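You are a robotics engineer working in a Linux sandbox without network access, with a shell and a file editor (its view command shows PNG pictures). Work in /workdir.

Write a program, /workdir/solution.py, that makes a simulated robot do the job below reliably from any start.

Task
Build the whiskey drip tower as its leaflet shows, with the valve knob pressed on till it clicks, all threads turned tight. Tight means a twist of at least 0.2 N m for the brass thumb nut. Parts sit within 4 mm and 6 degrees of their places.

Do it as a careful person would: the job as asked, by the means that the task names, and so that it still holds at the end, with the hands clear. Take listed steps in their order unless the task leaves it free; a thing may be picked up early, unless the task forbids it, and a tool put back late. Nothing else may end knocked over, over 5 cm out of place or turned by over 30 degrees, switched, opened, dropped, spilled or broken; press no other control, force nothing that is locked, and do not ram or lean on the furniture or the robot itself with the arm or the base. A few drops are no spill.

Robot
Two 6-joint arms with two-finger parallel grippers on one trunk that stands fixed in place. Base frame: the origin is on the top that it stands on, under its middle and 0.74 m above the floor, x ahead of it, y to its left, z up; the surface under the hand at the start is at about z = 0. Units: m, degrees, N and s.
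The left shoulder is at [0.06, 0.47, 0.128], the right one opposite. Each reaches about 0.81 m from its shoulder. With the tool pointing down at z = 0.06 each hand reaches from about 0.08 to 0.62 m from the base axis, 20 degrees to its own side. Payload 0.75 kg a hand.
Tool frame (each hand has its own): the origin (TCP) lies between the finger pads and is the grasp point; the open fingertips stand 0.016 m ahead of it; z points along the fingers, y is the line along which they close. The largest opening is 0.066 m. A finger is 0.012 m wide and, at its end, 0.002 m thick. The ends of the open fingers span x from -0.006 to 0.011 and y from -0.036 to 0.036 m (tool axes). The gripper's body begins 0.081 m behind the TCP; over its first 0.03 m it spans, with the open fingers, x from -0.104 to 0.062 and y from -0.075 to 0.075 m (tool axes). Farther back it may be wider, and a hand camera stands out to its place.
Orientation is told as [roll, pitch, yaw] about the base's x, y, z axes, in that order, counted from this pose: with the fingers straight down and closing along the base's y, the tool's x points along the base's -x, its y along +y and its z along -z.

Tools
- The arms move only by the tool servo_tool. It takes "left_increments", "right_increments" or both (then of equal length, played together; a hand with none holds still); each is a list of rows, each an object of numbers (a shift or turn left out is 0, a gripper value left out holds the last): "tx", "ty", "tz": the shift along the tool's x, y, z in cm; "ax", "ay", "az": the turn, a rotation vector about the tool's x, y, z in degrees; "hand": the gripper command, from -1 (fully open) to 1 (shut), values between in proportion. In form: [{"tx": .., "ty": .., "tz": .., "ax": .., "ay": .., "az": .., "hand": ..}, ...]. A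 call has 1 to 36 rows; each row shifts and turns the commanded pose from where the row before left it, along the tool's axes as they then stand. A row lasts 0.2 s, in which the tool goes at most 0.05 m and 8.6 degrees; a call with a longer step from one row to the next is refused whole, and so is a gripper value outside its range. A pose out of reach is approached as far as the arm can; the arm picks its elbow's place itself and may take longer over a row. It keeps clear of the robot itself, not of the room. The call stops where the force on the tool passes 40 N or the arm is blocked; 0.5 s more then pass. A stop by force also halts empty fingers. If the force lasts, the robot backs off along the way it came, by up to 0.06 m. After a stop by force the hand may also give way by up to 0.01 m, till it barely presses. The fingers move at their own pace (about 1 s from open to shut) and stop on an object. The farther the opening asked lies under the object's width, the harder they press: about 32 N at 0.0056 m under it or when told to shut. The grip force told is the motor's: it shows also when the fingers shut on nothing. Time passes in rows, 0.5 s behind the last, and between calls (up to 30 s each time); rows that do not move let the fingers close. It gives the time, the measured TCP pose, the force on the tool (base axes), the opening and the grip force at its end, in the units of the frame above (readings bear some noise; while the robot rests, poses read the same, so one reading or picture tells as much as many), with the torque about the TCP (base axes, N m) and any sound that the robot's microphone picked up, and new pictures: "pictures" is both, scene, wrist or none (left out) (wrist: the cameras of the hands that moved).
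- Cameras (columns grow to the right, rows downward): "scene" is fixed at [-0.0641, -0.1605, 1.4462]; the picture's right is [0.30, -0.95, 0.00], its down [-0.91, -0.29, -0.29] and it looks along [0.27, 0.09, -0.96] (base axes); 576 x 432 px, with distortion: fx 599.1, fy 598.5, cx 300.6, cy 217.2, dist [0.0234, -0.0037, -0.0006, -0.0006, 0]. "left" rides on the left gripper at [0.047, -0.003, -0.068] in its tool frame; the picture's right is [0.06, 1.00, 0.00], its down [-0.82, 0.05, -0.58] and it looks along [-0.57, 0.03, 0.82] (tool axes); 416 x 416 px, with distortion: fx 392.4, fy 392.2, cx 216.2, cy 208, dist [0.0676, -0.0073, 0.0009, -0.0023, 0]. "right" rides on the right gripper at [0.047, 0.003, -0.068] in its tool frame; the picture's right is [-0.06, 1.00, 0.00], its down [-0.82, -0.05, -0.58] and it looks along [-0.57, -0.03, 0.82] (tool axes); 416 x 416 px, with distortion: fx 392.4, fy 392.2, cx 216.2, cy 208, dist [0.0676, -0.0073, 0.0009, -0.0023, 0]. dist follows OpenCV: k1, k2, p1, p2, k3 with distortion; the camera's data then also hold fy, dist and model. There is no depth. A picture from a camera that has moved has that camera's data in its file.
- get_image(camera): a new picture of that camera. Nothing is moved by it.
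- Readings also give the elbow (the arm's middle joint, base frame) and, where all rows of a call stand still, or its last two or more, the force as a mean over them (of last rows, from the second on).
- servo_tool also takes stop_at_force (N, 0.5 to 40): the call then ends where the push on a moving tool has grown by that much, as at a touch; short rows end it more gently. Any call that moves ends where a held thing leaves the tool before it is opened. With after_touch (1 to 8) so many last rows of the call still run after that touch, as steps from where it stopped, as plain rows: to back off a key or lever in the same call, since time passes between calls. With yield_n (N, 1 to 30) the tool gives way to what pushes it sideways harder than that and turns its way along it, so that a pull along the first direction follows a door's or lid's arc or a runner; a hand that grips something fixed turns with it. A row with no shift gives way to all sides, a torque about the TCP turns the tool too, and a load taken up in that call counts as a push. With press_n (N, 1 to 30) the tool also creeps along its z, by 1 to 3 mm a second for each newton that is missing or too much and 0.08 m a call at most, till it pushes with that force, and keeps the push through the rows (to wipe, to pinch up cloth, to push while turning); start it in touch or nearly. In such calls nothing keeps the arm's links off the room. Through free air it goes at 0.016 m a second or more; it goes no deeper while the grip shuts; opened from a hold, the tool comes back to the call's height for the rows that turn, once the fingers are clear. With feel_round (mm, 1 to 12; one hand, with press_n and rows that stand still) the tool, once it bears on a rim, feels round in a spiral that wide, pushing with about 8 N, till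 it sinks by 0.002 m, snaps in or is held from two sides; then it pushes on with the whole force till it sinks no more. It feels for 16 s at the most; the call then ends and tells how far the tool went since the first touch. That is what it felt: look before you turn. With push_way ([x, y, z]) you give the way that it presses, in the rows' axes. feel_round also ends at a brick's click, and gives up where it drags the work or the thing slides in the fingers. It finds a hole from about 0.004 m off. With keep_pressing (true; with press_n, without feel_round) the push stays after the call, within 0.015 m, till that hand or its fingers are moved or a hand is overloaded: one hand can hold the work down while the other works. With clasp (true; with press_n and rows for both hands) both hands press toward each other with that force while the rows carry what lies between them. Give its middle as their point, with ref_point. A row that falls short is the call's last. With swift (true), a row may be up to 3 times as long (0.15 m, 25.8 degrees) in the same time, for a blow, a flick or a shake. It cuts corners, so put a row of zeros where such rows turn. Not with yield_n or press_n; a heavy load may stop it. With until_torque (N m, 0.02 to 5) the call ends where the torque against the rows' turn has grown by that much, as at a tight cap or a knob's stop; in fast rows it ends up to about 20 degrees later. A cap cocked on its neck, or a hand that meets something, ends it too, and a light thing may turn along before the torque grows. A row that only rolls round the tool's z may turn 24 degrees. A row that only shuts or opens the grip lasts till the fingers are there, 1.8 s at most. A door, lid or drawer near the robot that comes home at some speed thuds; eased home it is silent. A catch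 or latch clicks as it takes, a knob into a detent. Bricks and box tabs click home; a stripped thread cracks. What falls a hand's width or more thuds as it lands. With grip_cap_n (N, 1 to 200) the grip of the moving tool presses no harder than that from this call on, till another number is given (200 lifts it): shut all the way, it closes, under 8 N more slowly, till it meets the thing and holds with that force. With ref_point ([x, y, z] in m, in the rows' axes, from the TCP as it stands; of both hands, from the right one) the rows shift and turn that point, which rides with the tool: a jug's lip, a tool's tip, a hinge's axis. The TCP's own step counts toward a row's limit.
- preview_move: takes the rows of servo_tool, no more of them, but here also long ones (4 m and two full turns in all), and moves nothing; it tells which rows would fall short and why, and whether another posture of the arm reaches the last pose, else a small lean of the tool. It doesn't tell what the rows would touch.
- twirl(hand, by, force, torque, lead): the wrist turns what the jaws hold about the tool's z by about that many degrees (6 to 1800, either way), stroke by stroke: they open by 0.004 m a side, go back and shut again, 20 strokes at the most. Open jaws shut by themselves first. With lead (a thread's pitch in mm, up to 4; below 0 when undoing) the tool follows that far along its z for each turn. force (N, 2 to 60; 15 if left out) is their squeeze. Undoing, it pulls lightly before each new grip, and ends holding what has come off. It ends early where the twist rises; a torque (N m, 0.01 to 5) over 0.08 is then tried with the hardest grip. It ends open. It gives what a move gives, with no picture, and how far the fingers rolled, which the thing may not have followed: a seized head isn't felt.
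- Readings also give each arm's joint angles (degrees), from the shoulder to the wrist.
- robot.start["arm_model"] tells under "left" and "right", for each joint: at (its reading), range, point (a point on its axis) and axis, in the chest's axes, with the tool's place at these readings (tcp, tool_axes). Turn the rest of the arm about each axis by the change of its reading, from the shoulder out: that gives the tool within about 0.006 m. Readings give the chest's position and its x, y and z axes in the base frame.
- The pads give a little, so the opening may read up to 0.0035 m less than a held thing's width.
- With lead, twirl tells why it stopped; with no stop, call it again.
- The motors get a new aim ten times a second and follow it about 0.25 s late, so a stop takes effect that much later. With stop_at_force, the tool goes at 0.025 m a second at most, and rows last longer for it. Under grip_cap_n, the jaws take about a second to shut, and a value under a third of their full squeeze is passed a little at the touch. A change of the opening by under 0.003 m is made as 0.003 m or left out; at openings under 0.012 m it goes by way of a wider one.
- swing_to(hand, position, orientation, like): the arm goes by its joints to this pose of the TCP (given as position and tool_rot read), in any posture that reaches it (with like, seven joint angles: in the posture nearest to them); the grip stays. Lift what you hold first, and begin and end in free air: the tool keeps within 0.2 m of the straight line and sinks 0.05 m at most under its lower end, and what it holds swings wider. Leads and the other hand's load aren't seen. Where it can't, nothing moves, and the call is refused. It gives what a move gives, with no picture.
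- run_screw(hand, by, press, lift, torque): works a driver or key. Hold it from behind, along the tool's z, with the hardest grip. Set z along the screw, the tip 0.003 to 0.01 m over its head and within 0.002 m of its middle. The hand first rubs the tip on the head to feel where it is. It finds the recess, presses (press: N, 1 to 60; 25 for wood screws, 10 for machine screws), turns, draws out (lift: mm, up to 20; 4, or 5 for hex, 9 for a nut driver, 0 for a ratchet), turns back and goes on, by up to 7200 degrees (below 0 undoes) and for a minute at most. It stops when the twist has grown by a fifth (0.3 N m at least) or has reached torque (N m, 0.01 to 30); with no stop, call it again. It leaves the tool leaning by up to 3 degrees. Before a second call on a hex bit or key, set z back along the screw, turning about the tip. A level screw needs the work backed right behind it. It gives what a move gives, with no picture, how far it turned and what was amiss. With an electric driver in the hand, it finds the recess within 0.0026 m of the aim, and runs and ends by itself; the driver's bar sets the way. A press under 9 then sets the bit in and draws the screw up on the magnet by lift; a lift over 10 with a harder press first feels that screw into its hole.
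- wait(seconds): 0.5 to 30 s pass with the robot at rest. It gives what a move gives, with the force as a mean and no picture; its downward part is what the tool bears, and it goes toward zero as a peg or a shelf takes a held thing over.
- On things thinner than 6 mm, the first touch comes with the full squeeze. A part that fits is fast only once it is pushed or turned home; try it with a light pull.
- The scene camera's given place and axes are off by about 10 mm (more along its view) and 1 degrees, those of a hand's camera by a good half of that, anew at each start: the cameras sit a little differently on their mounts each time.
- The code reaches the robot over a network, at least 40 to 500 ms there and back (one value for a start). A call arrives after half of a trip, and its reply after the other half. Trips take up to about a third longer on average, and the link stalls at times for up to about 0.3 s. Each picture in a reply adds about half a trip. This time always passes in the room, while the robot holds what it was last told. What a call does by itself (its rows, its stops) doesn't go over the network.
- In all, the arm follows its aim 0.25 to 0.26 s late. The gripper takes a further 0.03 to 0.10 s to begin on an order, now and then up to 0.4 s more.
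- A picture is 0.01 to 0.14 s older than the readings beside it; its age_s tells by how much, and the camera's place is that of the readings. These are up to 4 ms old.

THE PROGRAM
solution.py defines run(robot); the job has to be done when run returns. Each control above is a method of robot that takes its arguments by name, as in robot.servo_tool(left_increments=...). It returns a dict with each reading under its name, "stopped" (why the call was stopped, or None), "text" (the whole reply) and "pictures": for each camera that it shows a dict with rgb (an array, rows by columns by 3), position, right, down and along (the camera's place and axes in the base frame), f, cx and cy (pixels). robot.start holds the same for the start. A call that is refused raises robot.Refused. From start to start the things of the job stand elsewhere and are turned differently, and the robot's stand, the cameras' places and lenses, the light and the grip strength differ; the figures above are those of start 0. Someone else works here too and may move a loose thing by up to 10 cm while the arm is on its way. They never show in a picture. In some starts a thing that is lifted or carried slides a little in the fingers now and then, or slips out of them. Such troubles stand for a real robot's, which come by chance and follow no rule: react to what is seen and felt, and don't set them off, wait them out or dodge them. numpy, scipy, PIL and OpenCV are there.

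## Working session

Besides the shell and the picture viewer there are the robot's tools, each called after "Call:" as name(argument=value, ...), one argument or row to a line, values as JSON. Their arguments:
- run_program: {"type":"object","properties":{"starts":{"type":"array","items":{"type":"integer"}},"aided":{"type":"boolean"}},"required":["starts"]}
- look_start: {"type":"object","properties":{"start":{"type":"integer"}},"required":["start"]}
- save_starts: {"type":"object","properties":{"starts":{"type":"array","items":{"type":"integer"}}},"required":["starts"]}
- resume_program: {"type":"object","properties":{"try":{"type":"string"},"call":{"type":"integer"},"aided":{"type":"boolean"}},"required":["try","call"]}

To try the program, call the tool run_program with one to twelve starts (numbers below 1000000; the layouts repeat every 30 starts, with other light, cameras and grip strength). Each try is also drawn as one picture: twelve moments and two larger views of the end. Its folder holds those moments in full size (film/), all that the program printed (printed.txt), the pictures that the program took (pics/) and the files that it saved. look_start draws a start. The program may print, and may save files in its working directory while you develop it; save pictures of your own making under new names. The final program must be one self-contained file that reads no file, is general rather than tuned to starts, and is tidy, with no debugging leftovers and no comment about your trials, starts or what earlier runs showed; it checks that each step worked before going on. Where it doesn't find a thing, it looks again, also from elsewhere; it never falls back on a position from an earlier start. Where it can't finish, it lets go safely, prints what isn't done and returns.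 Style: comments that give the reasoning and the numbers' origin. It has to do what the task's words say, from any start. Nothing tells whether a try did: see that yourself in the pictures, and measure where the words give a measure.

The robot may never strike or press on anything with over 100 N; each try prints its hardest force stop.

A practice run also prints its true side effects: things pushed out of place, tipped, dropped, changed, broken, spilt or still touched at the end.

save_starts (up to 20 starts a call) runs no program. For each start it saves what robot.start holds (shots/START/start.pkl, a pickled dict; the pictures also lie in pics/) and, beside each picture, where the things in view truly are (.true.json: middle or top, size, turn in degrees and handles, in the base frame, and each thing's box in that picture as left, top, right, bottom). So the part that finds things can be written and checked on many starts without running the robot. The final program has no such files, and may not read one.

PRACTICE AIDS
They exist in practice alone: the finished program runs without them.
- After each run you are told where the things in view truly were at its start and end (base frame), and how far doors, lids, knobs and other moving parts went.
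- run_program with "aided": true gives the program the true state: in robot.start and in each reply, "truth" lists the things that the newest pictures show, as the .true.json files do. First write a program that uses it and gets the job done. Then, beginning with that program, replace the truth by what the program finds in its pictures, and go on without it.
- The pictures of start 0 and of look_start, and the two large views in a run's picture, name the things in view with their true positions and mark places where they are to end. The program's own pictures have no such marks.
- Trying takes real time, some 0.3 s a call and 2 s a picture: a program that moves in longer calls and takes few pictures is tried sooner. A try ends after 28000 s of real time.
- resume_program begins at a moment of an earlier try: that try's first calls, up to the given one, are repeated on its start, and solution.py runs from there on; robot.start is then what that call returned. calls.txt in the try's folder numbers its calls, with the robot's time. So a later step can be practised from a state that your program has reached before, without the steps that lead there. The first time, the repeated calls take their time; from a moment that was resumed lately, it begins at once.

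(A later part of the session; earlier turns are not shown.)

```bash
cd /workdir; cat src/m_plan.py src/n_act.py
```

```text
# ---------------------------------------------------------------- choosing a grasp

class Grasp:
    """A way to hold a part: the pads close on `width` at `point` (part's axes, mm), `ahead` of the TCP."""

    def __init__(self, point, heading, lean, width, ahead, cost, play):
        self.tool = frame(np.array(point) * MM, leaning(heading * DEG, lean * DEG)) @ frame((0, 0, -ahead * MM))
        self.width, self.lean, self.cost = width * MM, lean, cost
        self.opening = min(OPEN, self.width + play * MM)


def grasps(*grips, steepest=80, plays=(15,)):
    """Grasps at all leans for grips given as (point, heading, width, ahead, cost); the fingers open `plays` wider."""
    leans = [side * lean for lean in (8, 16, 24, 31, 38, 44, 50, 57, 64, 72, 80) for side in (1, -1) if lean <= steepest]
    return [Grasp(point, heading, lean, width, ahead, cost + ((abs(lean) - 45) / 35) ** 2 + (15 - play) / 6, play)
            for point, heading, width, ahead, cost in grips for lean in leans for play in plays]


def across(width, height, ahead, cost=0.0):
    return (0, 0, height), 0, width, ahead, cost


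# Squat parts go between the very fingertips, whose lowest corner is then about 8 mm under the given height.
# A deck is taken by the web between its big hole and an edge.
GRASPS = {
    FLASK: grasps(across(29.6, 63, 10), across(56, 24, 9, 1)),
    SHORT: grasps(across(16, 76, 6), across(16, 62, 6, 0.2), across(16, 46, 6, 0.6), across(16, 62, 12.5, 2)),
    LONG: grasps(across(16, 96, 6), across(16, 80, 6), across(16, 62, 6, 0.2), across(16, 46, 6, 0.6),
                 across(16, 72, 12.5, 2)),
    DECK: grasps(*[(point, heading + back, width, 13, 0) for back in (0, 180) for point, heading, width in (
        ((0, -39.3, 7), 0, 29.4), ((0, 46.8, 7), 0, 44.4), ((46.3, 0, 7), 90, 43.4), ((-46.3, 0, 7), 90, 43.4))],
        steepest=50),
    JAR: grasps(across(58, 61, 9), across(58, 48, 8, 0.2)),
    FILTER: grasps(across(12, 69, 9), across(12, 58, 8, 0.3), across(12, 58, 12, 1.5), across(12, 42, 11, 2)),
    BASKET: grasps(across(49.4, 49.5, 11)),
    SPREADER: grasps(across(24, 13.5, 12), plays=(15, 8)),
    NUT: grasps(across(25.6, 10.5, 11), across(25.6, 15, 12, 1.5), plays=(15, 8)),
    TANK: grasps(across(58, 72, 9), across(58, 58, 8, 0.2)),
    VALVE: grasps(across(12, 77, 10)),
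    LID: grasps(across(58, 16.5, 12)),
    KNOB: grasps(across(22, 10.5, 11), across(22, 15, 12, 1.5), plays=(15, 8)),
}
SPINS = turn_pose(np.arange(0, 360, 7.5) * DEG)


def tools_at(pose, shape, choices):
    """Tool poses (grasps x turns) for a part at a pose; a round part may be taken from any side."""
    if shape.round and tilt_of(pose) > 5 * DEG:
        # The turns count from the one that has the fingers closing level.
        pose = pose @ turn_pose(math.atan2(pose[2, 1], pose[2, 0]))
    return pose @ (SPINS if shape.round else SPINS[:1]) @ np.array([grasp.tool for grasp in choices])[:, None]


def course_cost(room, arm, courses, openings, without, cost=None):
    """The worst crowding over several stacks of tool poses (grasps x turns), skipping what is ruled out already."""
    joints = [arm.joints_for(tools) for tools in courses]
    cost = np.zeros(joints[0].shape[:-1]) if cost is None else cost.copy()
    for before, after in zip(joints[:1] + joints, joints):
        cost[~arm.in_range(after) | (abs(after - before).max(-1) > 70 * DEG)] = np.inf
    for postures in joints:
        for opening in np.unique(openings):
            left = np.isfinite(cost) & (openings == opening)[:, None]
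            if left.any():
                cost[left] = np.maximum(cost[left], room.crowding(arm, postures[left], opening, without))
    return cost


class Place:
    """Where a load is put: its pose, how far over that it comes near something, and how far it is left to fall."""

    def __init__(self, pose, entry=0.0, fall=0.0, final=False):
        self.pose, self.entry, self.fall, self.final = pose, entry, fall, final


class Plan:
    def __init__(self, cost=np.inf, part=None, arm=None, grasp=None, place=None):
        self.cost, self.part, self.arm, self.grasp, self.place = cost, part, arm, grasp, place


def cheapest(plans):
    return min(plans, key=lambda plan: plan.cost, default=Plan())


LIFT = 0.04         # takes a part out of a stand or holder, and over the small parts around it
RUN_IN = 0.045      # the straight last piece of the way to a grasp


class Planner(Bench):
    def lift_for(self, part, pose):
        """How far a part is taken straight up; one that is caught on the tower goes up until it is off it."""
        stem = [each.pose[2, 3] + each.shape.height for each in self.room.known()
                if each.fitted and distances(carry(pose, [(0, 0, 0), *part.shape.bores * (1, 1, 0)]), each.shape.solids(
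                    each.pose)).min() < 0]
        return max([LIFT] + [top + 0.015 - pose[2, 3] for top in stem])

    def pick_costs(self, arm, part, pose, choices):
        tools = tools_at(pose, part.shape, choices)
        courses = [tools, tools @ frame((0, 0, -0.02)), tools @ frame((0, 0, -RUN_IN))]
        openings = np.array([grasp.opening for grasp in choices])
        cost = course_cost(self.room, arm, courses, openings, [part])
        courses = [raised(tools, share * self.lift_for(part, pose)) for share in (0, 0.5, 1)]
        return tools, course_cost(self.room, arm, courses, openings, [part], cost)

    def place_costs(self, arm, part, place, choices):
        tools = tools_at(place.pose, part.shape, choices)
        widths = np.array([grasp.width for grasp in choices])
        cost = course_cost(self.room, arm, [raised(tools, place.fall)], np.minimum(widths + 8 * MM, OPEN), [part])
        top = place.entry + 0.026
        heights = np.linspace(place.fall, top, 2 + int((top - place.fall) / 0.015))
        return tools, course_cost(self.room, arm, [raised(tools, height) for height in heights], widths, [part], cost)

    def free_places(self, part, count=7):
        """Roomy spots, well apart, where a part can be put down for a while; a pointed one goes into a ring stand."""
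        others = [each for each in self.room.parts if each is not part and not each.astray]
        places = []
        if part.shape in (JAR, TANK):
            places = [Place(raised(stand.pose, 1 * MM), 0.022) for stand in others if stand.shape is STAND and all(
                length((each.middle - stand.middle)[:2]) > 0.057 for each in others if each.shape.round and each is not stand)]
        spots = np.array([(x, y, 0) for x in np.arange(0.1, 0.6, 0.02) for y in np.arange(-0.45, 0.46, 0.02)])
        trays = [block(tray.pose, (-0.15, -0.15, -1), (0.15, 0.15, 1)) for tray in others if tray.shape is TRAY]
        off_trays = distances(spots, trays)
        spots[off_trays < 0, 2] = TRAY_TOP
        solids = self.room.fixed[1:] + self.room.pegs + [solid for each in others if each.shape is not TRAY
                                        for solid in each.shape.solids(each.pose)]
        room = distances(spots + np.array([0.012, 0.06])[:, None, None] * UP, solids).min(0) - part.shape.radius
        worth = np.minimum(room, 0.07) - 0.05 * length(spots - (0.28, 0, 0))
        worth[(room < 0.015) | ((off_trays > -0.6 * part.shape.radius) & (off_trays < part.shape.radius + 0.012))] = -1
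        while len(places) < count and worth.max() > -1:
            spot = spots[worth.argmax()]
            worth[length(spots - spot) < 0.1] = -1
            yaws = [0] if part.shape.round else yaw_of(self.foot.pose) + np.arange(4) * math.pi / 2
            places += [Place(frame(spot, turn(2, yaw))) for yaw in yaws]
        return places

    def plan_with(self, part, place, picks, endings):
        choices = GRASPS[part.shape]
        costs = {arm: picks[arm] + endings[arm] + [grasp.cost for grasp in choices] for arm in self.arms}
        return cheapest(Plan(cost.min(), part, arm, choices[cost.argmin()], place) for arm, cost in costs.items())

    def choose(self, step):
        """The best first move toward a step: to the seat, or to a spot from which the part can be taken better."""
        loose = [part for part in self.room.parts if part.shape is step.shape and not part.fitted]
        choices = GRASPS[step.shape]

        def picks(part, pose):
            return {arm: self.pick_costs(arm, part, pose, choices)[1].min(1) for arm in self.arms}

        def endings(place):
            return {arm: self.place_costs(arm, loose[0], place, choices)[1].min(1) for arm in self.arms}

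        starts, spots, best = {part: picks(part, part.pose) for part in loose}, None, Plan()
        # Letting a part slide down the last piece counts against a plan, as does putting it down in between.
        for fall, penalty in ((0, 0), (0.012, 2), (0.03, 5), (0.06, 9), (0.1, 14)):
            if fall > step.entry - 0.01 and fall or best.cost < penalty + 2:
                break
            seat = Place(self.seat_of(step), step.clear, fall, final=True)
            ending = {arm: cost + penalty for arm, cost in endings(seat).items()}
            best = cheapest([best] + [self.plan_with(part, seat, starts[part], ending) for part in loose])
            if best.cost > min(cost.min() for cost in ending.values()) + 4:
                spots = spots or [(spot, picks(loose[0], spot.pose), endings(spot)) for spot in self.free_places(loose[0])]
                for spot, again, setting in spots:
                    onward = self.plan_with(loose[0], seat, again, ending).cost + 1
                    best = cheapest([best] + [self.plan_with(part, spot, starts[part], {
                        arm: cost + onward for arm, cost in setting.items()}) for part in loose])
        if not np.isfinite(best.cost):
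            raise NoWay("no grasp suits the %s" % step.shape.name)
        return best

    def seat_of(self, step):
        return self.foot.pose @ frame(step.spot)

    def best_tool(self, arm, place):
        """The tool's pose and its cost with the load, as it is held, at a place."""
        held = copy.copy(arm.grasp)
        held.tool = inverse(arm.hold)
        tools, cost = self.place_costs(arm, arm.load, place, [held])
        return tools[0, cost.argmin()], cost.min()


# ---------------------------------------------------------------- taking and fitting parts

HOVER = 12 * MM     # how far over the first possible touch a part is lined up


class Step:
    """Where a part goes: on or into `onto`, at `spot` (mm, the foot's axes), first meeting it with its underside at
    the height `entry`, and being in the open above the height `clear`."""

    def __init__(self, shape, onto, spot, height, entry, clear=None):
        self.shape, self.onto, self.spot = shape, onto, np.array([*spot, height]) * MM
        self.entry, self.clear = (entry - height) * MM, ((clear or entry) - height) * MM


def seen_well(guess, share=0.66):
    """A part that is there shows about three quarters of its edges, and one of glass under half; asks a share of that."""
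    return guess.score > share * (0.45 if guess.shape.glassy else 0.76)


class Fitter(Planner):
    def __init__(self, robot):
        super().__init__(robot)
        self.placed = {}    # for each step, the part that was put there

    def fitted(self, shape):
        """The highest part of a shape in the tower."""
        return max((part for part in self.room.parts if part.shape is shape and part.fitted),
                   key=lambda part: part.pose[2, 3])

    def hiding(self, *shown):
        """What may stand between a camera and the given parts."""
        solids = [solid for part in self.room.known() if part not in shown and not part.shape.glassy
                  for solid in part.shape.solids(part.pose)]
        return solids + [solid for arm in self.arms if arm.load for solid in arm_solids(arm, arm.joints)[:6]]

    def refit(self, part, views, shift):
        """Takes a part's pose from pictures; it has to show in the newest one."""
        hiding = self.hiding(part)
        guess = fit([Guess(part.shape, part.pose, shift, 5 * DEG, hiding=hiding)], views)[0]
        newest = fit([Guess(part.shape, guess.pose, 0.7 * MM, DEG, hiding=hiding)], views[-1:], (1.2, 0.8))[0]
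        say('   refit', (guess.pose[:3, 3] - part.pose[:3, 3]) / MM, 'z %.1f' % (guess.pose[2, 3] / MM), 'tilt %.1f' % (tilt_of(guess.pose) / DEG), 'score %.2f %.2f' % (guess.score, newest.score)) #D
        shot('refit', views, [guess]) #D
        if not seen_well(newest, 0.48):
            part.astray = True
            raise Trouble("the %s is not where it was" % part.shape.name)
        part.pose = settled(part.shape, guess.pose)

    def pick(self, plan):
        arm, part, grasp = plan.arm, plan.part, plan.grasp

        def best_tool():
            tools, cost = self.pick_costs(arm, part, part.pose, [grasp])
            if not np.isfinite(cost.min()):
                raise NoWay("the grasp chosen does not suit the %s as it lies" % part.shape.name)
            return tools[0, cost.argmin()]

        # The first look is from some 45 degrees off the one that the hand will have just before it takes the part.
        sight = (best_tool() @ arm.mount)[:3, 2]
        arm.grip(OPEN)
        first = self.look_at(arm, part.middle, (0.18, 0.24) if part.shape.round else (0.26, 0.32), (40, 55, 75),
                             without=[part], prefer=lambda _, sights: 3 * (sights @ sight - 0.7) ** 2)
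        views = [first] if first else []
        if views:
            self.refit(part, views, 2 * MM)
        relative = inverse(part.pose) @ best_tool()
        arm.grip(grasp.opening)
        self.room.travel(arm, arm.joints_for(part.pose @ relative @ frame((0, 0, -RUN_IN))))
        self.refit(part, views + [arm.look()], 2 * MM)
        tool = part.pose @ relative
        arm.arrive(tool @ frame((0, 0, -0.028)), tool[:3, 2])
        # From here until it is in the hand, a trouble may well have pushed the part.
        part.astray = True
        arm.go_on(tool, stop_at_force=25)
        if length(arm.tool[:3, 3] - tool[:3, 3]) > 3.5 * MM:
            arm.arrive(tool, tool[:3, 2], 1.2 * MM)
        arm.grip(0)
        say('   gripped %.1f' % (arm.width / MM), arm.link.reading[arm.name + '_grip_force'], (arm.tool[:3, 3] - tool[:3, 3]) / MM) #D
        # The pads bring the part to their middle, and square to them.
        middle = carry(inverse(relative), (0, 0, 0.01))
        slide = (carry(inverse(arm.tool) @ part.pose, middle) - carry(inverse(relative), middle)) * (1, 0, 1)
        arm.load, arm.grasp, arm.hold = part, grasp, frame(slide) @ inverse(relative)
        part.astray = False
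        if not arm.holding:
            raise Trouble("the fingers did not close on the %s as they should" % part.shape.name)
        if part.shape is DECK and 0.015 < part.pose[2, 3] < 0.025:
            self.room.pegs.append(block(part.pose, DECK.plate[0] - 0.02 * UP, DECK.plate[1] - 0.012 * UP))
        arm.glide(raised(arm.tool, self.lift_for(part, part.pose)))

    def find_load(self, arm, own, others=()):
        """Finds how the load sits, and tells whether it shows well; it may have slid along the pads and swung
        about their axis. The hand's own picture tells little of a swing, so that is left to the other hand's."""
        grip = own.tool @ frame((0, 0, 0.01))

        def tried(swing, shift, twist, blur):
            pose = grip @ frame(rotation=turn(1, swing)) @ inverse(grip) @ own.tool @ arm.hold
            return fit([Guess(arm.load.shape, pose, (shift, 0.8 * MM, shift), (DEG, twist, DEG), own.tool[:3, :3],
                              self.hiding(arm.load) if others else (), (grip[:3, 3], 1))],
                       [own, *others], blur, [0] + [2 * MM] * len(others))[0]

        # The load is taken to have moved far only if that fits clearly better.
        best = tried(0, 1 * MM, 2 * DEG if others else 0.4 * DEG, (0, 3, 1.5, 0.8))
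        kept = best.score
        for swings in ([0], np.arange(-75, 76, 10) * DEG) if others else ([0],):
            for swing in swings:
                guess = tried(swing, 3 * MM, 5 * DEG if others else 0.4 * DEG, (0, 6, 3, 1.5, 0.8))
                if guess.score > max(best.score, kept + 0.06) and seen_well(guess, 0.5):
                    best = guess
            if seen_well(best, 0.8):
                break
        change = inverse(own.tool) @ best.pose @ inverse(arm.hold) #D
        say('   in hand', carry(change, (0, 0, 0.01)) / MM - (0, 0, 10), rotation_vector(change[:3, :3]) / DEG, 'score %.2f %.2f' % (kept, best.score), len(others)) #D
        shot('hand', fit.views, [best], grip[:3, 3]) #D
        if seen_well(best, 0.4):
            arm.hold = inverse(own.tool) @ best.pose
        return seen_well(best, 0.6)

    def in_hand(self, arm, closely=False):
        """Checks the load in the hand's own picture and, if asked to or if that leaves a doubt, from the side."""
        if not arm.holding:
            raise Trouble("the %s has left the hand" % arm.load.shape.name)
        if closely or not self.find_load(arm, arm.look()):
            other = self.other(arm)
            others = self.watch(other, carry(arm.tool @ arm.hold, arm.load.shape.middle), [arm.load], (0.2, 0.25))
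            self.park(other)
            self.find_load(arm, arm.look(), others)

    def tool_over(self, arm, seat, near):
        """The tool's pose with its load at `seat`; a round load is turned so that the tool stands about as in `near`."""
        if arm.load.shape.round:
            wanted = (inverse(seat) @ near)[:3, 1]
            got = inverse(arm.hold)[:3, 1]
            seat = seat @ turn_pose(math.atan2(wanted[1], wanted[0]) - math.atan2(got[1], got[0]))
        return seat @ inverse(arm.hold)

    def bring(self, arm, place, closely=False):
        """Carries the load to above a place; gives the tool's pose with it there."""
        for last in (False, True):
            near, cost = self.best_tool(arm, place)
            if not np.isfinite(cost):
                raise NoWay("the %s cannot be put there as it is held" % arm.load.shape.name)
            above = raised(near, place.entry + 0.026)
            if not last or length(above[:3, 3] - arm.tool[:3, 3]) > 0.02:
                self.room.travel(arm, arm.joints_for(above))
            if not last:
                self.in_hand(arm, closely)
        return near

    def measure(self, arm, step):
        """Finds the load and what it goes onto in the same pictures.

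        Gives the seat as this arm finds it, or None if the load is not in the hand as was thought.
        """
        onto, load, other = self.fitted(step.onto), arm.load, self.other(arm)
        for last in (False, True):
            seat = self.seat_of(step)
            point = seat[:3, 3] + step.clear * UP
            others = self.watch(other, point + 0.008 * UP, [load], (0.16, 0.2, 0.25) if load.shape.round else (0.22, 0.28))
            own = arm.look()
            held = Guess(load.shape, own.tool @ arm.hold, 1.5 * MM, 2 * DEG, hiding=self.hiding(load))
            cover = [] if load.shape.glassy else load.shape.solids(held.pose)
            target = Guess(onto.shape, onto.pose, (1.5 * MM, 1.5 * MM, 0.8 * MM), (0.2 * DEG, 0.2 * DEG, 0.5 * DEG),
                           hiding=self.hiding(onto) + cover, focus=(point, 0.045 if load.shape.round else 0.1))
            fit([held, target], [own] + others, slack=[0] + [2 * MM] * len(others))
            found = target.pose @ inverse(onto.pose) @ seat
            shift = carry(found, step.clear * UP) - point
            say('   measure: load-entry', (held.pose[:3, 3] - point - shift) / MM, 'tilt', held.pose[:2, 2] / DEG, 'seat moved', shift / MM, 'scores %.2f %.2f' % (held.score, target.score), [round(yaw_of(v.pose[:, [2, 0, 1]]) / DEG) for v in [own] + others], '' if load.shape.round else 'yaw %.2f' % (wrap(yaw_of(held.pose) - yaw_of(found)) / DEG)) #D
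            shot('measure', fit.views, [held, target], point) #D
            if seen_well(held, 0.6):
                arm.hold = inverse(own.tool) @ held.pose
            else:
                self.find_load(arm, own, others)
            if last or seen_well(target, 0.5) and length(shift[:2]) < 2.8 * MM:
                break
            self.find_tower(other)
        self.park(other)
        if not seen_well(target, 0.4) and onto is not self.foot:
            onto.fitted, onto.astray = False, True
            raise Trouble("the %s does not show in its place" % onto.shape.name)
        if not seen_well(held, 0.6):
            return None
        # What it goes onto may lean a little, but the load is offered upright.
        return frame(seat[:3, 3] + shift, turn(2, yaw_of(found))) if seen_well(target, 0.4) else seat

    def height_over(self, arm, seat):
        return (arm.tool @ arm.hold)[2, 3] - seat[2, 3]

    def thread(self, arm, step, place):
        """Lines the load up over its place and starts it on; gives the seat as this arm finds it."""
        for tries in range(4):
            near = self.bring(arm, place)
            arm.arrive(raised(self.tool_over(arm, place.pose, near), step.clear + HOVER), -UP, 1.5 * MM)
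            seat = self.measure(arm, step)
            if seat is None:
                continue
            place.pose, goal = seat, self.tool_over(arm, seat, near)
            if step.clear > step.entry:
                arm.glide(raised(goal, step.clear + HOVER))
            arm.arrive(raised(goal, step.entry + 4 * MM), -UP)
            arm.go_on(raised(goal, max(step.entry - 9 * MM, 0)), 0.003)
            # Feeling round can drag the tower along, so it is kept for when plain pushing has failed twice.
            pushes = [{"force": 4}, {"force": 8}] + [{"force": 6, "feel_round": 3}] * (tries > 0)
            while (missed := self.height_over(arm, seat) > step.entry - 3 * MM) and pushes:
                arm.press(-UP, rows=3, **pushes.pop(0))
            if not missed:
                return seat
            self.lift_off(arm, step)
        raise Trouble("the %s does not go on" % step.shape.name)

    def lift_off(self, arm, step):
        """Takes a load straight up until it is in the open."""
        arm.glide(raised(arm.tool, max(step.clear + 0.02 - self.height_over(arm, self.seat_of(step)), 0.01)))

    def lower(self, arm, seat, fall):
        """Takes a started load down to `fall` over its seat, in pieces, so that a jam is noticed before it is forced;
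        tells whether it got there."""
        def left():
            return self.height_over(arm, seat) - fall

        # A rod guides its load. The valve rod gives way to the lid instead, whose plug has still to find the tank.
        unguided = arm.load.shape is LID
        pushes = [{"force": 6, "feel_round": 2}] * 2 if unguided else [{"force": force} for force in (4, 4, 7, 7, 10)]
        while pushes and (before := left()) > (5 * MM if fall or unguided else 9 * MM):
            arm.go_on(raised(arm.goal, -min(before - 2 * MM, 0.006 if unguided else 0.015)), mending=unguided)
            if left() > max(before - 3 * MM, 5 * MM):
                arm.press(-UP, rows=2, **pushes.pop(0))
                if left() > before - 4 * MM:
                    self.in_hand(arm)
        for force in () if fall else (4, 8):
            arm.press(-UP, force)
            if left() < 2.5 * MM:
                break
        say('   lowered to %.1f' % (left() / MM)) #D
        return left() < (6 * MM if fall else 3.5 * MM)

    def withdraw(self, arm):
        """Takes an empty hand away from what is between or next to its fingers, in straight pieces, into the open."""
        for _ in range(4):
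            tool = arm.tool
            back = -unit(tool[:3, 2] * (1, 1, 0))
            goals = [frame(0.04 * unit(way)) @ tool for way in (-tool[:3, 2], UP, UP - tool[:3, 2], back, back + 0.3 * UP)]
            gaps = [self.room.gaps(arm, arm.joints_for(between(tool, goal, 5 * MM, DEG)[1:])) for goal in goals]
            best = np.argmax([gap.min() + 0.1 * gap.mean() for gap in gaps])
            if gaps[best][-1] < self.room.gaps(arm, arm.joints) or gaps[best].min() < -0.5:
                return
            arm.glide(goals[best], 0.012)
            if gaps[best][-1] > 0.018:
                return

    def clear_away(self):
        for arm in self.arms:
            if self.room.gaps(arm, arm.joints) < 0.015:
                self.withdraw(arm)
            self.park(arm)

    def release(self, arm):
        """Opens the fingers so that they are as far from the load as from anything else."""
        part, plays = arm.load, np.array([8, 13, 18, 26]) * MM
        part.pose = arm.tool @ arm.hold
        openings = np.minimum(arm.grasp.width + plays, OPEN)
        room = [min(self.room.gaps(arm, arm.joints, opening=opening, without=[part]), (opening - arm.grasp.width) / 2)
                + 0.05 * opening for opening in openings]
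        arm.grip(openings[np.argmax(room)] if part.shape.round else openings[1])
        arm.load = None
        return part

    def put_down(self, arm, place):
        # A slender part topples unless it is truly upright, which only a view from the side tells.
        near = self.bring(arm, place, arm.load.shape.height > 3 * arm.load.shape.radius)
        goal = self.tool_over(arm, place.pose, near)
        arm.arrive(raised(goal, place.entry + 6 * MM), -UP, 1.2 * MM)
        arm.go_on(raised(goal, 1 * MM))
        arm.press(-UP, 2)
        part = self.release(arm)
        self.withdraw(arm)
        self.refit(part, [arm.look()], 2 * MM)

    def inspect(self, step, part, arm, seat=None):
        """Whether pictures show a part on its seat, to 3 mm and 4 degrees; if so it counts as fitted.

        If the arm has just measured the seat, one picture from where it stands may do.
        """
        views = [arm.look()] if seat is not None else []
        for closely in (False, True) if views else (True,):
            if closely:
                seat = self.seat_of(step)
                views += self.watch(arm, carry(seat, part.shape.height * UP), [part], (0.16, 0.22, 0.28), (20, 35, 55))
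            guess = fit([Guess(part.shape, seat, 2 * MM, 2 * DEG, hiding=self.hiding(part))], views)[0]
            off = carry(guess.pose, part.shape.middle) - carry(seat, part.shape.middle)
            say('   inspect', off / MM, 'tilt %.1f score %.2f' % (tilt_of(guess.pose) / DEG, guess.score)) #D
            shot('inspect', views, [guess]) #D
            # At the right height and upright, a part can only be on its seat, so sideways it is allowed the error
            # of the tower's own place as well.
            if seen_well(guess) and length(off * ((0.5, 0.5, 1) if closely else 1)) < 3 * MM and tilt_of(guess.pose) < 4 * DEG:
                part.pose, part.fitted, part.astray = self.seat_of(step), True, False
                self.placed[step] = part
                return True
        return False
```

```bash
cd /workdir; cat src/o_turn.py src/p_job.py; cat job.py dev.py
```

```text
# ---------------------------------------------------------------- turning the nuts

# The hands cannot point straight down over the nuts, so they lean and swing about the rod instead of rolling.
TURNING = grasps(across(25.6, 14, 8), steepest=57, plays=(11,))
THREAD_START = 7 * MM       # how far over the deck a nut rests before its thread has taken
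NEARLY_DOWN = 1.6 * MM      # a nut that is down reads 0.5 to 1 mm over the deck; a turn takes it 1.25 mm
# The task asks for 0.2 N m. Past its seat a nut's twist grows by 0.01 N m a degree, until the pads slip at about 0.3.
TIGHT = 0.22


class Turner(Fitter):
    def plan_strokes(self, nut):
        """The arm, the grasp, the first turn and the angle of the longest free stroke about a nut."""
        best = (-np.inf, None)
        turns = np.arange(len(SPINS))
        deck_top = self.fitted(DECK).pose[2, 3] + DECK.height
        for arm in self.arms:
            tools = tools_at(frame((*nut.pose[:2, 3], deck_top)), NUT, TURNING)
            cost = course_cost(self.room, arm, [tools, raised(tools, THREAD_START + 0.006)],
                               np.array([grasp.opening for grasp in TURNING]), [nut])
            joints = arm.joints_for(tools)
            cost[~(abs(joints - np.roll(joints, 1, 1)).max(-1) < 22 * DEG)] = np.inf
            run_in = course_cost(self.room, arm, [tools @ frame((0, 0, -RUN_IN))], np.full(len(TURNING), OPEN), [nut])
            for count in range(4, 18):
                runs = (turns[:, None] - np.arange(count)) % len(turns)
                worth = math.log(count) - 0.35 * np.maximum(cost[:, runs].max(-1), run_in)
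                grasp, first = np.unravel_index(worth.argmax(), worth.shape)
                if worth.max() > best[0]:
                    best = (worth.max(), (arm, TURNING[grasp], SPINS[first], (count - 1) * yaw_of(SPINS[1])))
        if best[1] is None:
            raise NoWay("no hand can turn the nut")
        return best[1]

    def see_nut(self, arm, nut):
        """Takes a nut's place from a picture; gives how high it stands over the deck."""
        deck, hiding = self.fitted(DECK), self.hiding(nut)
        guess = Guess(NUT, nut.pose, 1.5 * MM, DEG, hiding=hiding)
        under = Guess(DECK, deck.pose, 1.5 * MM, 0.2 * DEG, hiding=NUT.solids(nut.pose), focus=(nut.middle, 0.06))
        fit([guess, under], [arm.look()])
        gap = carry(inverse(under.pose), guess.pose[:3, 3])[2] - DECK.height
        say('   nut', (guess.pose[:3, 3] - nut.pose[:3, 3]) / MM, 'z %.1f gap %.1f' % (guess.pose[2, 3] / MM, gap / MM), '%.2f %.2f' % (guess.score, under.score)) #D
        shot('nut', fit.views, [guess, under]) #D
        if not seen_well(guess, 0.55):
            raise Trouble("the nut does not show on its rod")
        nut.pose = frame(guess.pose[:3, 3])
        return gap

    def tighten(self, nut):
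        """Runs a nut down its rod, stroke by stroke, until three readings have shown it tight."""
        self.clear_away()
        arm, grasp, first, span = self.plan_strokes(nut)
        say('   strokes', arm.name, grasp.lean, 'span %.0f' % (span / DEG)) #D

        def tools(angles):
            return nut.pose @ first @ turn_pose(-angles) @ grasp.tool

        def swing(start, end, trim, **options):
            # Eased in and out, so that the hand does not jerk the tower.
            share = np.r_[0, np.cumsum([0.4, 0.8] + [1] * int(abs(end - start) / (7 * DEG) - 1.4) + [0.8, 0.4])]
            arm.go_through(tools(start + (end - start) * share / share[-1]), trim, **options)
            friction.append(abs(arm.twist_about(nut.middle)))
            say('      swing', (arm.goal[:3, 3] - arm.tool[:3, 3]) / MM, 'w %.1f twist %.2f' % (arm.width / MM, arm.twist_about(nut.middle)), arm.force) #D

        arm.grip(grasp.opening)
        self.room.travel(arm, arm.joints_for(tools(0) @ frame((0, 0, -RUN_IN))))
        self.see_nut(arm, nut)
        arm.arrive(tools(0) @ frame((0, 0, -0.028)), tools(0)[:3, 2])
        arm.go_on(tools(0))
        # Two strokes with open fingers show how the arm strays at either end, and the twist of its own friction.
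        near = far = arm.better_trim()
        friction, tight, turned, felt = [], 0, 0, 0
        for _ in range(2):
            swing(0, span, far)
            far = arm.better_trim()
            swing(span, 0, near)
            near = arm.better_trim()
        while turned < 9 * 2 * math.pi and felt < 2 * 2 * math.pi:
            gap = self.see_nut(arm, nut)
            if length((tools(0) - arm.tool)[:3, 3]) > 3 * MM:
                before = arm.trim
                arm.arrive(tools(0), tools(0)[:3, 2], 1.2 * MM)
                near, far = arm.trim, far + arm.trim - before
            arm.grip(0)
            if not -4.5 * MM < arm.width - grasp.width < 2 * MM:
                raise Trouble("the fingers did not close on the nut")
            if gap > NEARLY_DOWN and not tight:
                swing(0, span, far, until_torque=TIGHT)
                angle, far = span, arm.better_trim()
            else:
                # Pads that slip walk off the nut and drag the tower, so the last turn is felt out in small steps.
                angle = twist = 0
                began = (arm.goal - arm.tool)[:3, 3]
                while angle < span - 6 * DEG and tight < 3 and length(((arm.goal - arm.tool)[:3, 3] - began)[:2]) < 2.5 * MM:
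                    angles = angle + np.linspace(0, 3 if twist > 0.07 else 6, 3) * DEG
                    angle = angles[-1]
                    arm.go_through(tools(angles), near + (far - near) * angle / span)
                    twist = arm.twist_about(nut.middle) - np.median(friction)
                    tight += twist > TIGHT
                    say('      feel %.0f %.2f w %.1f' % (angle / DEG, twist, arm.width / MM), (arm.goal - arm.tool)[:3, 3] / MM) #D
                felt += angle
            turned += angle
            arm.grip(grasp.opening)
            if tight == 3:
                gap = self.see_nut(arm, nut)
                self.withdraw(arm)
                if gap > NEARLY_DOWN:
                    break
                return
            swing(angle, 0, near)
            near = arm.better_trim()
        raise Trouble("the nut does not come down tight")


# ---------------------------------------------------------------- the job

# The leaflet's order. Heights follow from the parts' forms, counted from the table.
STEPS = ([Step(FLASK, FOOT, (0, 0), 18, 24)] + [Step(SHORT, FOOT, rod, 18, 250) for rod in ROD_PLACES]
         + [Step(DECK, FOOT, (0, 0), 106, 250), Step(JAR, DECK, (0, 0), 92, 114), Step(FILTER, JAR, (0, 0), 118, 162),
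            Step(BASKET, FILTER, (0, 0), 122, 196), Step(SPREADER, FILTER, (0, 0), 178, 196)]
         + [Step(LONG, FOOT, rod, 114, 250) for rod in ROD_PLACES] + [Step(DECK, FOOT, (0, 0), 222, 250)]
         + [Step(NUT, FOOT, rod, 237, 250) for rod in ROD_PLACES]
         + [Step(TANK, DECK, (0, 0), 208, 230), Step(VALVE, TANK, (0, 0), 223, 232, 290),
            Step(LID, TANK, (0, 0), 283, 314), Step(KNOB, VALVE, (0, 0), 304, 314)])
TRIES = 6       # at one step, before the job is given up


class Builder(Turner):
    def __init__(self, robot):
        super().__init__(robot)
        self.secured = set()    # the steps whose nut is tight, or whose knob has clicked

    def is_done(self, step):
        return (step in self.placed and self.placed[step].fitted
                and (step in self.secured or step.shape not in (NUT, KNOB)))

    def next_step(self):
        return next((step for step in STEPS if not self.is_done(step)), None)

    def over_tower(self, pose):
        return length((pose[:3, 3] - self.foot.pose[:3, 3])[:2]) < 0.085

    def empty_hands(self, step):
        """After a trouble: puts down what is still held, and takes both hands away."""
        self.link.call("wait", seconds=1)
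        for arm in sorted(self.arms, key=lambda arm: arm.load is not None):
            arm.stay()
            if arm.holding and not (arm.load.shape is KNOB and self.link.clicked):
                if self.over_tower(arm.tool @ arm.hold) and self.height_over(arm, self.seat_of(step)) < step.clear + 0.01:
                    self.lift_off(arm, step)
                self.put_down(arm, min(self.free_places(arm.load), key=lambda place: self.best_tool(arm, place)[1]))
            elif arm.load:
                part, pose = arm.load, arm.tool @ arm.hold
                part.pose = self.seat_of(step) if self.over_tower(pose) else frame(pose[:3, 3] * (1, 1, 0))
                part.astray, arm.load = True, None
                arm.grip(min(OPEN, arm.grasp.width + 0.008))
            elif arm.width < OPEN - 2 * MM and self.link.reading[arm.name + "_grip_force"] > 5:
                arm.grip(min(OPEN, arm.width + 0.01))
            if arm.tool[2, 3] < 0.15 or self.room.gaps(arm, arm.joints) < 0.015:
                self.withdraw(arm)
            self.park(arm)

    def recover(self, part, step):
        """Finds a part that has gone astray: on its seat, caught on the way there, or lying about."""
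        found, keep_out = [], []
        if part.shape is step.shape and self.over_tower(part.pose):
            arm, seat = self.nearer_arm(part.middle), self.seat_of(step)
            keep_out = [drum(seat, part.shape.radius + 0.01, 0, step.clear + part.shape.height)]
            self.room.unseen = keep_out
            try:
                self.find_tower(arm)
                if self.inspect(step, part, arm):
                    return
                seat = self.seat_of(step)
                views = self.watch(arm, carry(seat, (step.clear + part.shape.height) / 2 * UP), [part], (0.3, 0.36))
                self.park(arm)
            finally:
                self.room.unseen = []
            heights = np.arange(0, step.clear + 0.004, 0.004)
            found = find_parts([part.shape], views, seat[:3, 3] + heights[:, None] * UP,
                               [each for each in self.room.known() if each.shape is part.shape])
        found = found or self.search(part.shape, part.middle, keep_out)
        self.room.parts.remove(part)
        self.take_in(found)

    def attempt(self, step):
        for part in [part for part in self.room.parts if part.astray]:
            self.recover(part, step)
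        for _ in range(3):
            if step in self.placed and self.placed[step].fitted:
                break
            if all(part.fitted for part in self.room.parts if part.shape is step.shape):
                self.take_in(self.search(step.shape))
            self.clear_away()
            plan = self.choose(step)
            say('  plan', plan.arm.name, 'lean', plan.grasp.lean, 'w', plan.grasp.width / MM, 'cost %.1f' % plan.cost, 'fall', plan.place.fall, 'from', plan.part.pose[:3, 3] / MM, '' if plan.place.final else ('RELAY', plan.place.pose[:3, 3] / MM)) #D
            self.link.clicked = False
            self.pick(plan)
            if plan.place.final:
                self.install(plan.arm, step, plan.place)
            else:
                self.put_down(plan.arm, plan.place)
        if step not in self.placed or not self.placed[step].fitted:
            raise Trouble("the %s cannot be taken as it has to be" % step.shape.name)
        if step.shape is NUT:
            self.tighten(self.placed[step])
        if step.shape is KNOB and not self.link.clicked:
            self.placed.pop(step).fitted = False
            raise Trouble("the knob sits on its stem but has not clicked")
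        self.secured.add(step)

    def press_home(self, arm, seat):
        """Pushes the started knob down harder and harder, until it clicks; a push fit takes up to 25 N."""
        for force in range(4, 34, 4):
            if self.link.clicked:
                break
            arm.bear_down(force, carry(arm.tool @ arm.hold, KNOB.middle))
            say('      bear', force, ((arm.tool @ arm.hold)[:3, 3] - seat[:3, 3]) / MM, 'tilt %.1f' % (tilt_of(arm.tool @ arm.hold) / DEG), 'F', arm.force, self.link.reading[arm.name + '_moment']) #D
        arm.bear_down(0, seat[:3, 3])
        say('      eased', ((arm.tool @ arm.hold)[:3, 3] - seat[:3, 3]) / MM, 'F', arm.force) #D

    def install(self, arm, step, place):
        for last in (False, True):
            seat = self.thread(arm, step, place)
            if step.shape is KNOB:
                self.press_home(arm, seat)
                break
            # A part that jams a second time is let go, since it may well drop into place by itself.
            if self.lower(arm, seat, place.fall) or last:
                break
            self.lift_off(arm, step)
        part = self.release(arm)
        part.pose = seat
        self.withdraw(arm)
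        part.astray = True
        if not self.inspect(step, part, arm, seat):
            raise Trouble("the %s is not on its seat" % part.shape.name)

    def build(self):
        """Works at the first step that is not done, until all are or one has failed too often."""
        failures, troubled = dict.fromkeys(STEPS, 0), None
        while step := self.next_step():
            say('STEP', STEPS.index(step), step.shape.name, 't=%.0f' % self.link.reading['t']) #D
            if STEPS.index(step) >= LAST: return #D
            try:
                if troubled:
                    self.empty_hands(troubled)
                    troubled = None
                self.attempt(step)
                keep(self, 'done%d' % STEPS.index(step)) #D
            except Trouble as trouble:
                say('  TROUBLE', trouble) #D
                keep(self, 'trouble') #D
                troubled = troubled or step
                failures[step] += 1
                if failures[step] == TRIES:
                    raise

    def stand_back(self):
        """Leaves both hands empty and clear, as far as that can still be done."""
        for _ in range(3):
            try:
                return self.empty_hands(self.next_step() or STEPS[-1])
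            except Trouble as trouble:
                print("While letting go:", trouble)


def run(robot):
    builder = Builder(robot)
    try:
        builder.survey()
        builder.build()
    except Trouble as trouble:
        print("Giving up:", trouble)
    builder.stand_back()
    left = [step.shape.name for step in STEPS if not builder.is_done(step)]
    print("Not done: " + ", ".join(left) if left else "The drip tower is built.")
def run1(robot):
    if robot.start['t']: b,x=restore(robot)
    else:
        b=Builder(robot);b.survey();vsave();VIEWS.clear();keep(b,'done')
    try: b.build()
    except Trouble as e: say('GIVE UP',e)
    b.stand_back()
    say('LEFT',[STEPS.index(s) for s in STEPS if not b.is_done(s)])
import pickle,sys,time,os,glob
_f=open('log.txt','w')
def say(*a): print(*a,file=_f,flush=True)
np.set_printoptions(precision=2,suppress=True,linewidth=220)
def extra(r): return ' | '.join(l for l in r['text'].split('\n') if not l.startswith(('t:','left','right','chest','stops so')))[:400]
def note(r):
    if r.get('stopped') or extra(r): say('      !! t=%.0f'%r['t'],r.get('stopped') or '',extra(r))
T0=time.time();VIEWS=[];_n=[0]
def vplain(v): return dict({k:x for k,x in v.__dict__.items() if k in('focal','centre','size','rgb','joints','opening','tool','pose')},name=v.arm.name,told=v.arm.told_mount,cal=(v.arm.offset,v.arm.base,v.arm.mount))
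def vdump(v,tag=''): VIEWS.append((v,tag))
def vsave():
    if VIEWS: pickle.dump([dict(vplain(v),tag=t) for v,t in VIEWS],open('views.pkl','wb'))
def shot(tag,views,guesses,point=None):
    _n[0]+=1;ims=[];os.makedirs('dbg',exist_ok=True)
    for v in views:
        im=cv2.resize(v.rgb[...,::-1],None,fx=2,fy=2,interpolation=cv2.INTER_CUBIC)
        for g,col in zip(guesses,((0,255,0),(255,0,255),(255,255,0))):
            p,_,d=g.shape.edges(carry(inverse(g.pose),v.eye));p=carry(g.pose,p[d])
            if g.focus: p=p[length(p-g.focus[0])<g.focus[1]]
            uv=v.project(p)
            for x,y in uv[v.clear_at(uv)]: cv2.circle(im,(int(2*x+1),int(2*y+1)),1,col,-1)
        c=np.clip(2*v.project(carry(guesses[0].pose,guesses[0].shape.middle) if point is None else point),250,582)
        ims.append(cv2.getRectSubPix(im,(500,500),tuple(map(float,c))))
    if ims: cv2.imwrite('dbg/%03d_%s.jpg'%(_n[0],tag),np.hstack(ims))
    say('      [%d]'%_n[0])
    pickle.dump(([vplain(v) for v in views],[(g.shape.name,g.pose) for g in guesses]),open('dbg/%03d.pkl'%_n[0],'wb'))
SHAPES={s.name:s for s in globals().values() if isinstance(s,Shape)}
class _P(pickle.Pickler):
    def persistent_id(self,o): return o.name if isinstance(o,Shape) else STEPS.index(o) if isinstance(o,Step) else 'LINK' if isinstance(o,Link) else None
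def keep(b,tag,**extra):
    t=b.link.reading['t'];_P(open('ck_%s_%.1f.pkl'%(tag,t),'wb')).dump((b,extra));tag=='hover' or say('== keep',tag,t,'cpu %.0f real %.0f'%(time.process_time(),time.time()-T0))
def restore(robot,file=None):
    link=Link(robot);s=os.getcwd().split('_start')[-1]
    class U(pickle.Unpickler):
        def persistent_load(self,k): return link if k=='LINK' else STEPS[k] if isinstance(k,int) else SHAPES[k]
        def find_class(self,m,n): return globals()[n] if n in globals() and m.startswith('<') else super().find_class(m,n)
    dt=lambda x:round(abs(float(x.split('_')[-1][:-4])-robot.start['t']),1)
    f=[x for x in glob.glob('../*_start%s/ck_*.pkl'%s) if dt(x)<4];f=sorted(x for x in f if dt(x)==min(map(dt,f)));say('t',robot.start['t'])
    f=[file] if file else [x for x in f if 'trouble' not in x] or f
    if f:
        say('restore',f[-1]);b,x=U(open(f[-1],'rb')).load()
        if not hasattr(b.room,'pegs'): b.room.pegs=[b.room.fixed.pop()]
        if not hasattr(b,'placed'):
            del b.step
            b.marks=[];b.secured=set();b.placed={};V=[]
            for st in STEPS:
                for p in b.room.parts:
                    if p.fitted and p.shape is st.shape and length(p.pose[:3,3]-b.seat_of(st)[:3,3])<.01: b.placed[st]=p
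            for d in pickle.load(open(os.path.dirname(f[-1])+'/views.pkl','rb')):
                v=View.__new__(View);v.__dict__.update(d);v.arm=b.arms[d['name']=='right'];V.append(v)
            b.learn_slab(V)
        return b,x
TRACK=[]
def track(a):
    r=a.link.reading;TRACK.append((r['t'],a.name,a.aim.copy(),a.joints,a.force,np.array(r[a.name+'_moment']),a.load.shape.name if a.load else None))
LAST=20
def run(robot):
    import types
    m=sys.modules.setdefault(__name__,types.ModuleType(__name__));m.__dict__.update({k:v for k,v in globals().items() if isinstance(v,type)})
    try: run1(robot)
    except Exception:
        import traceback;say(traceback.format_exc())
    vsave();pickle.dump(TRACK,open('track.pkl','wb'));say('END t=%.0f real %.0f'%(TRACK[-1][0] if TRACK else 0,time.time()-T0))
```

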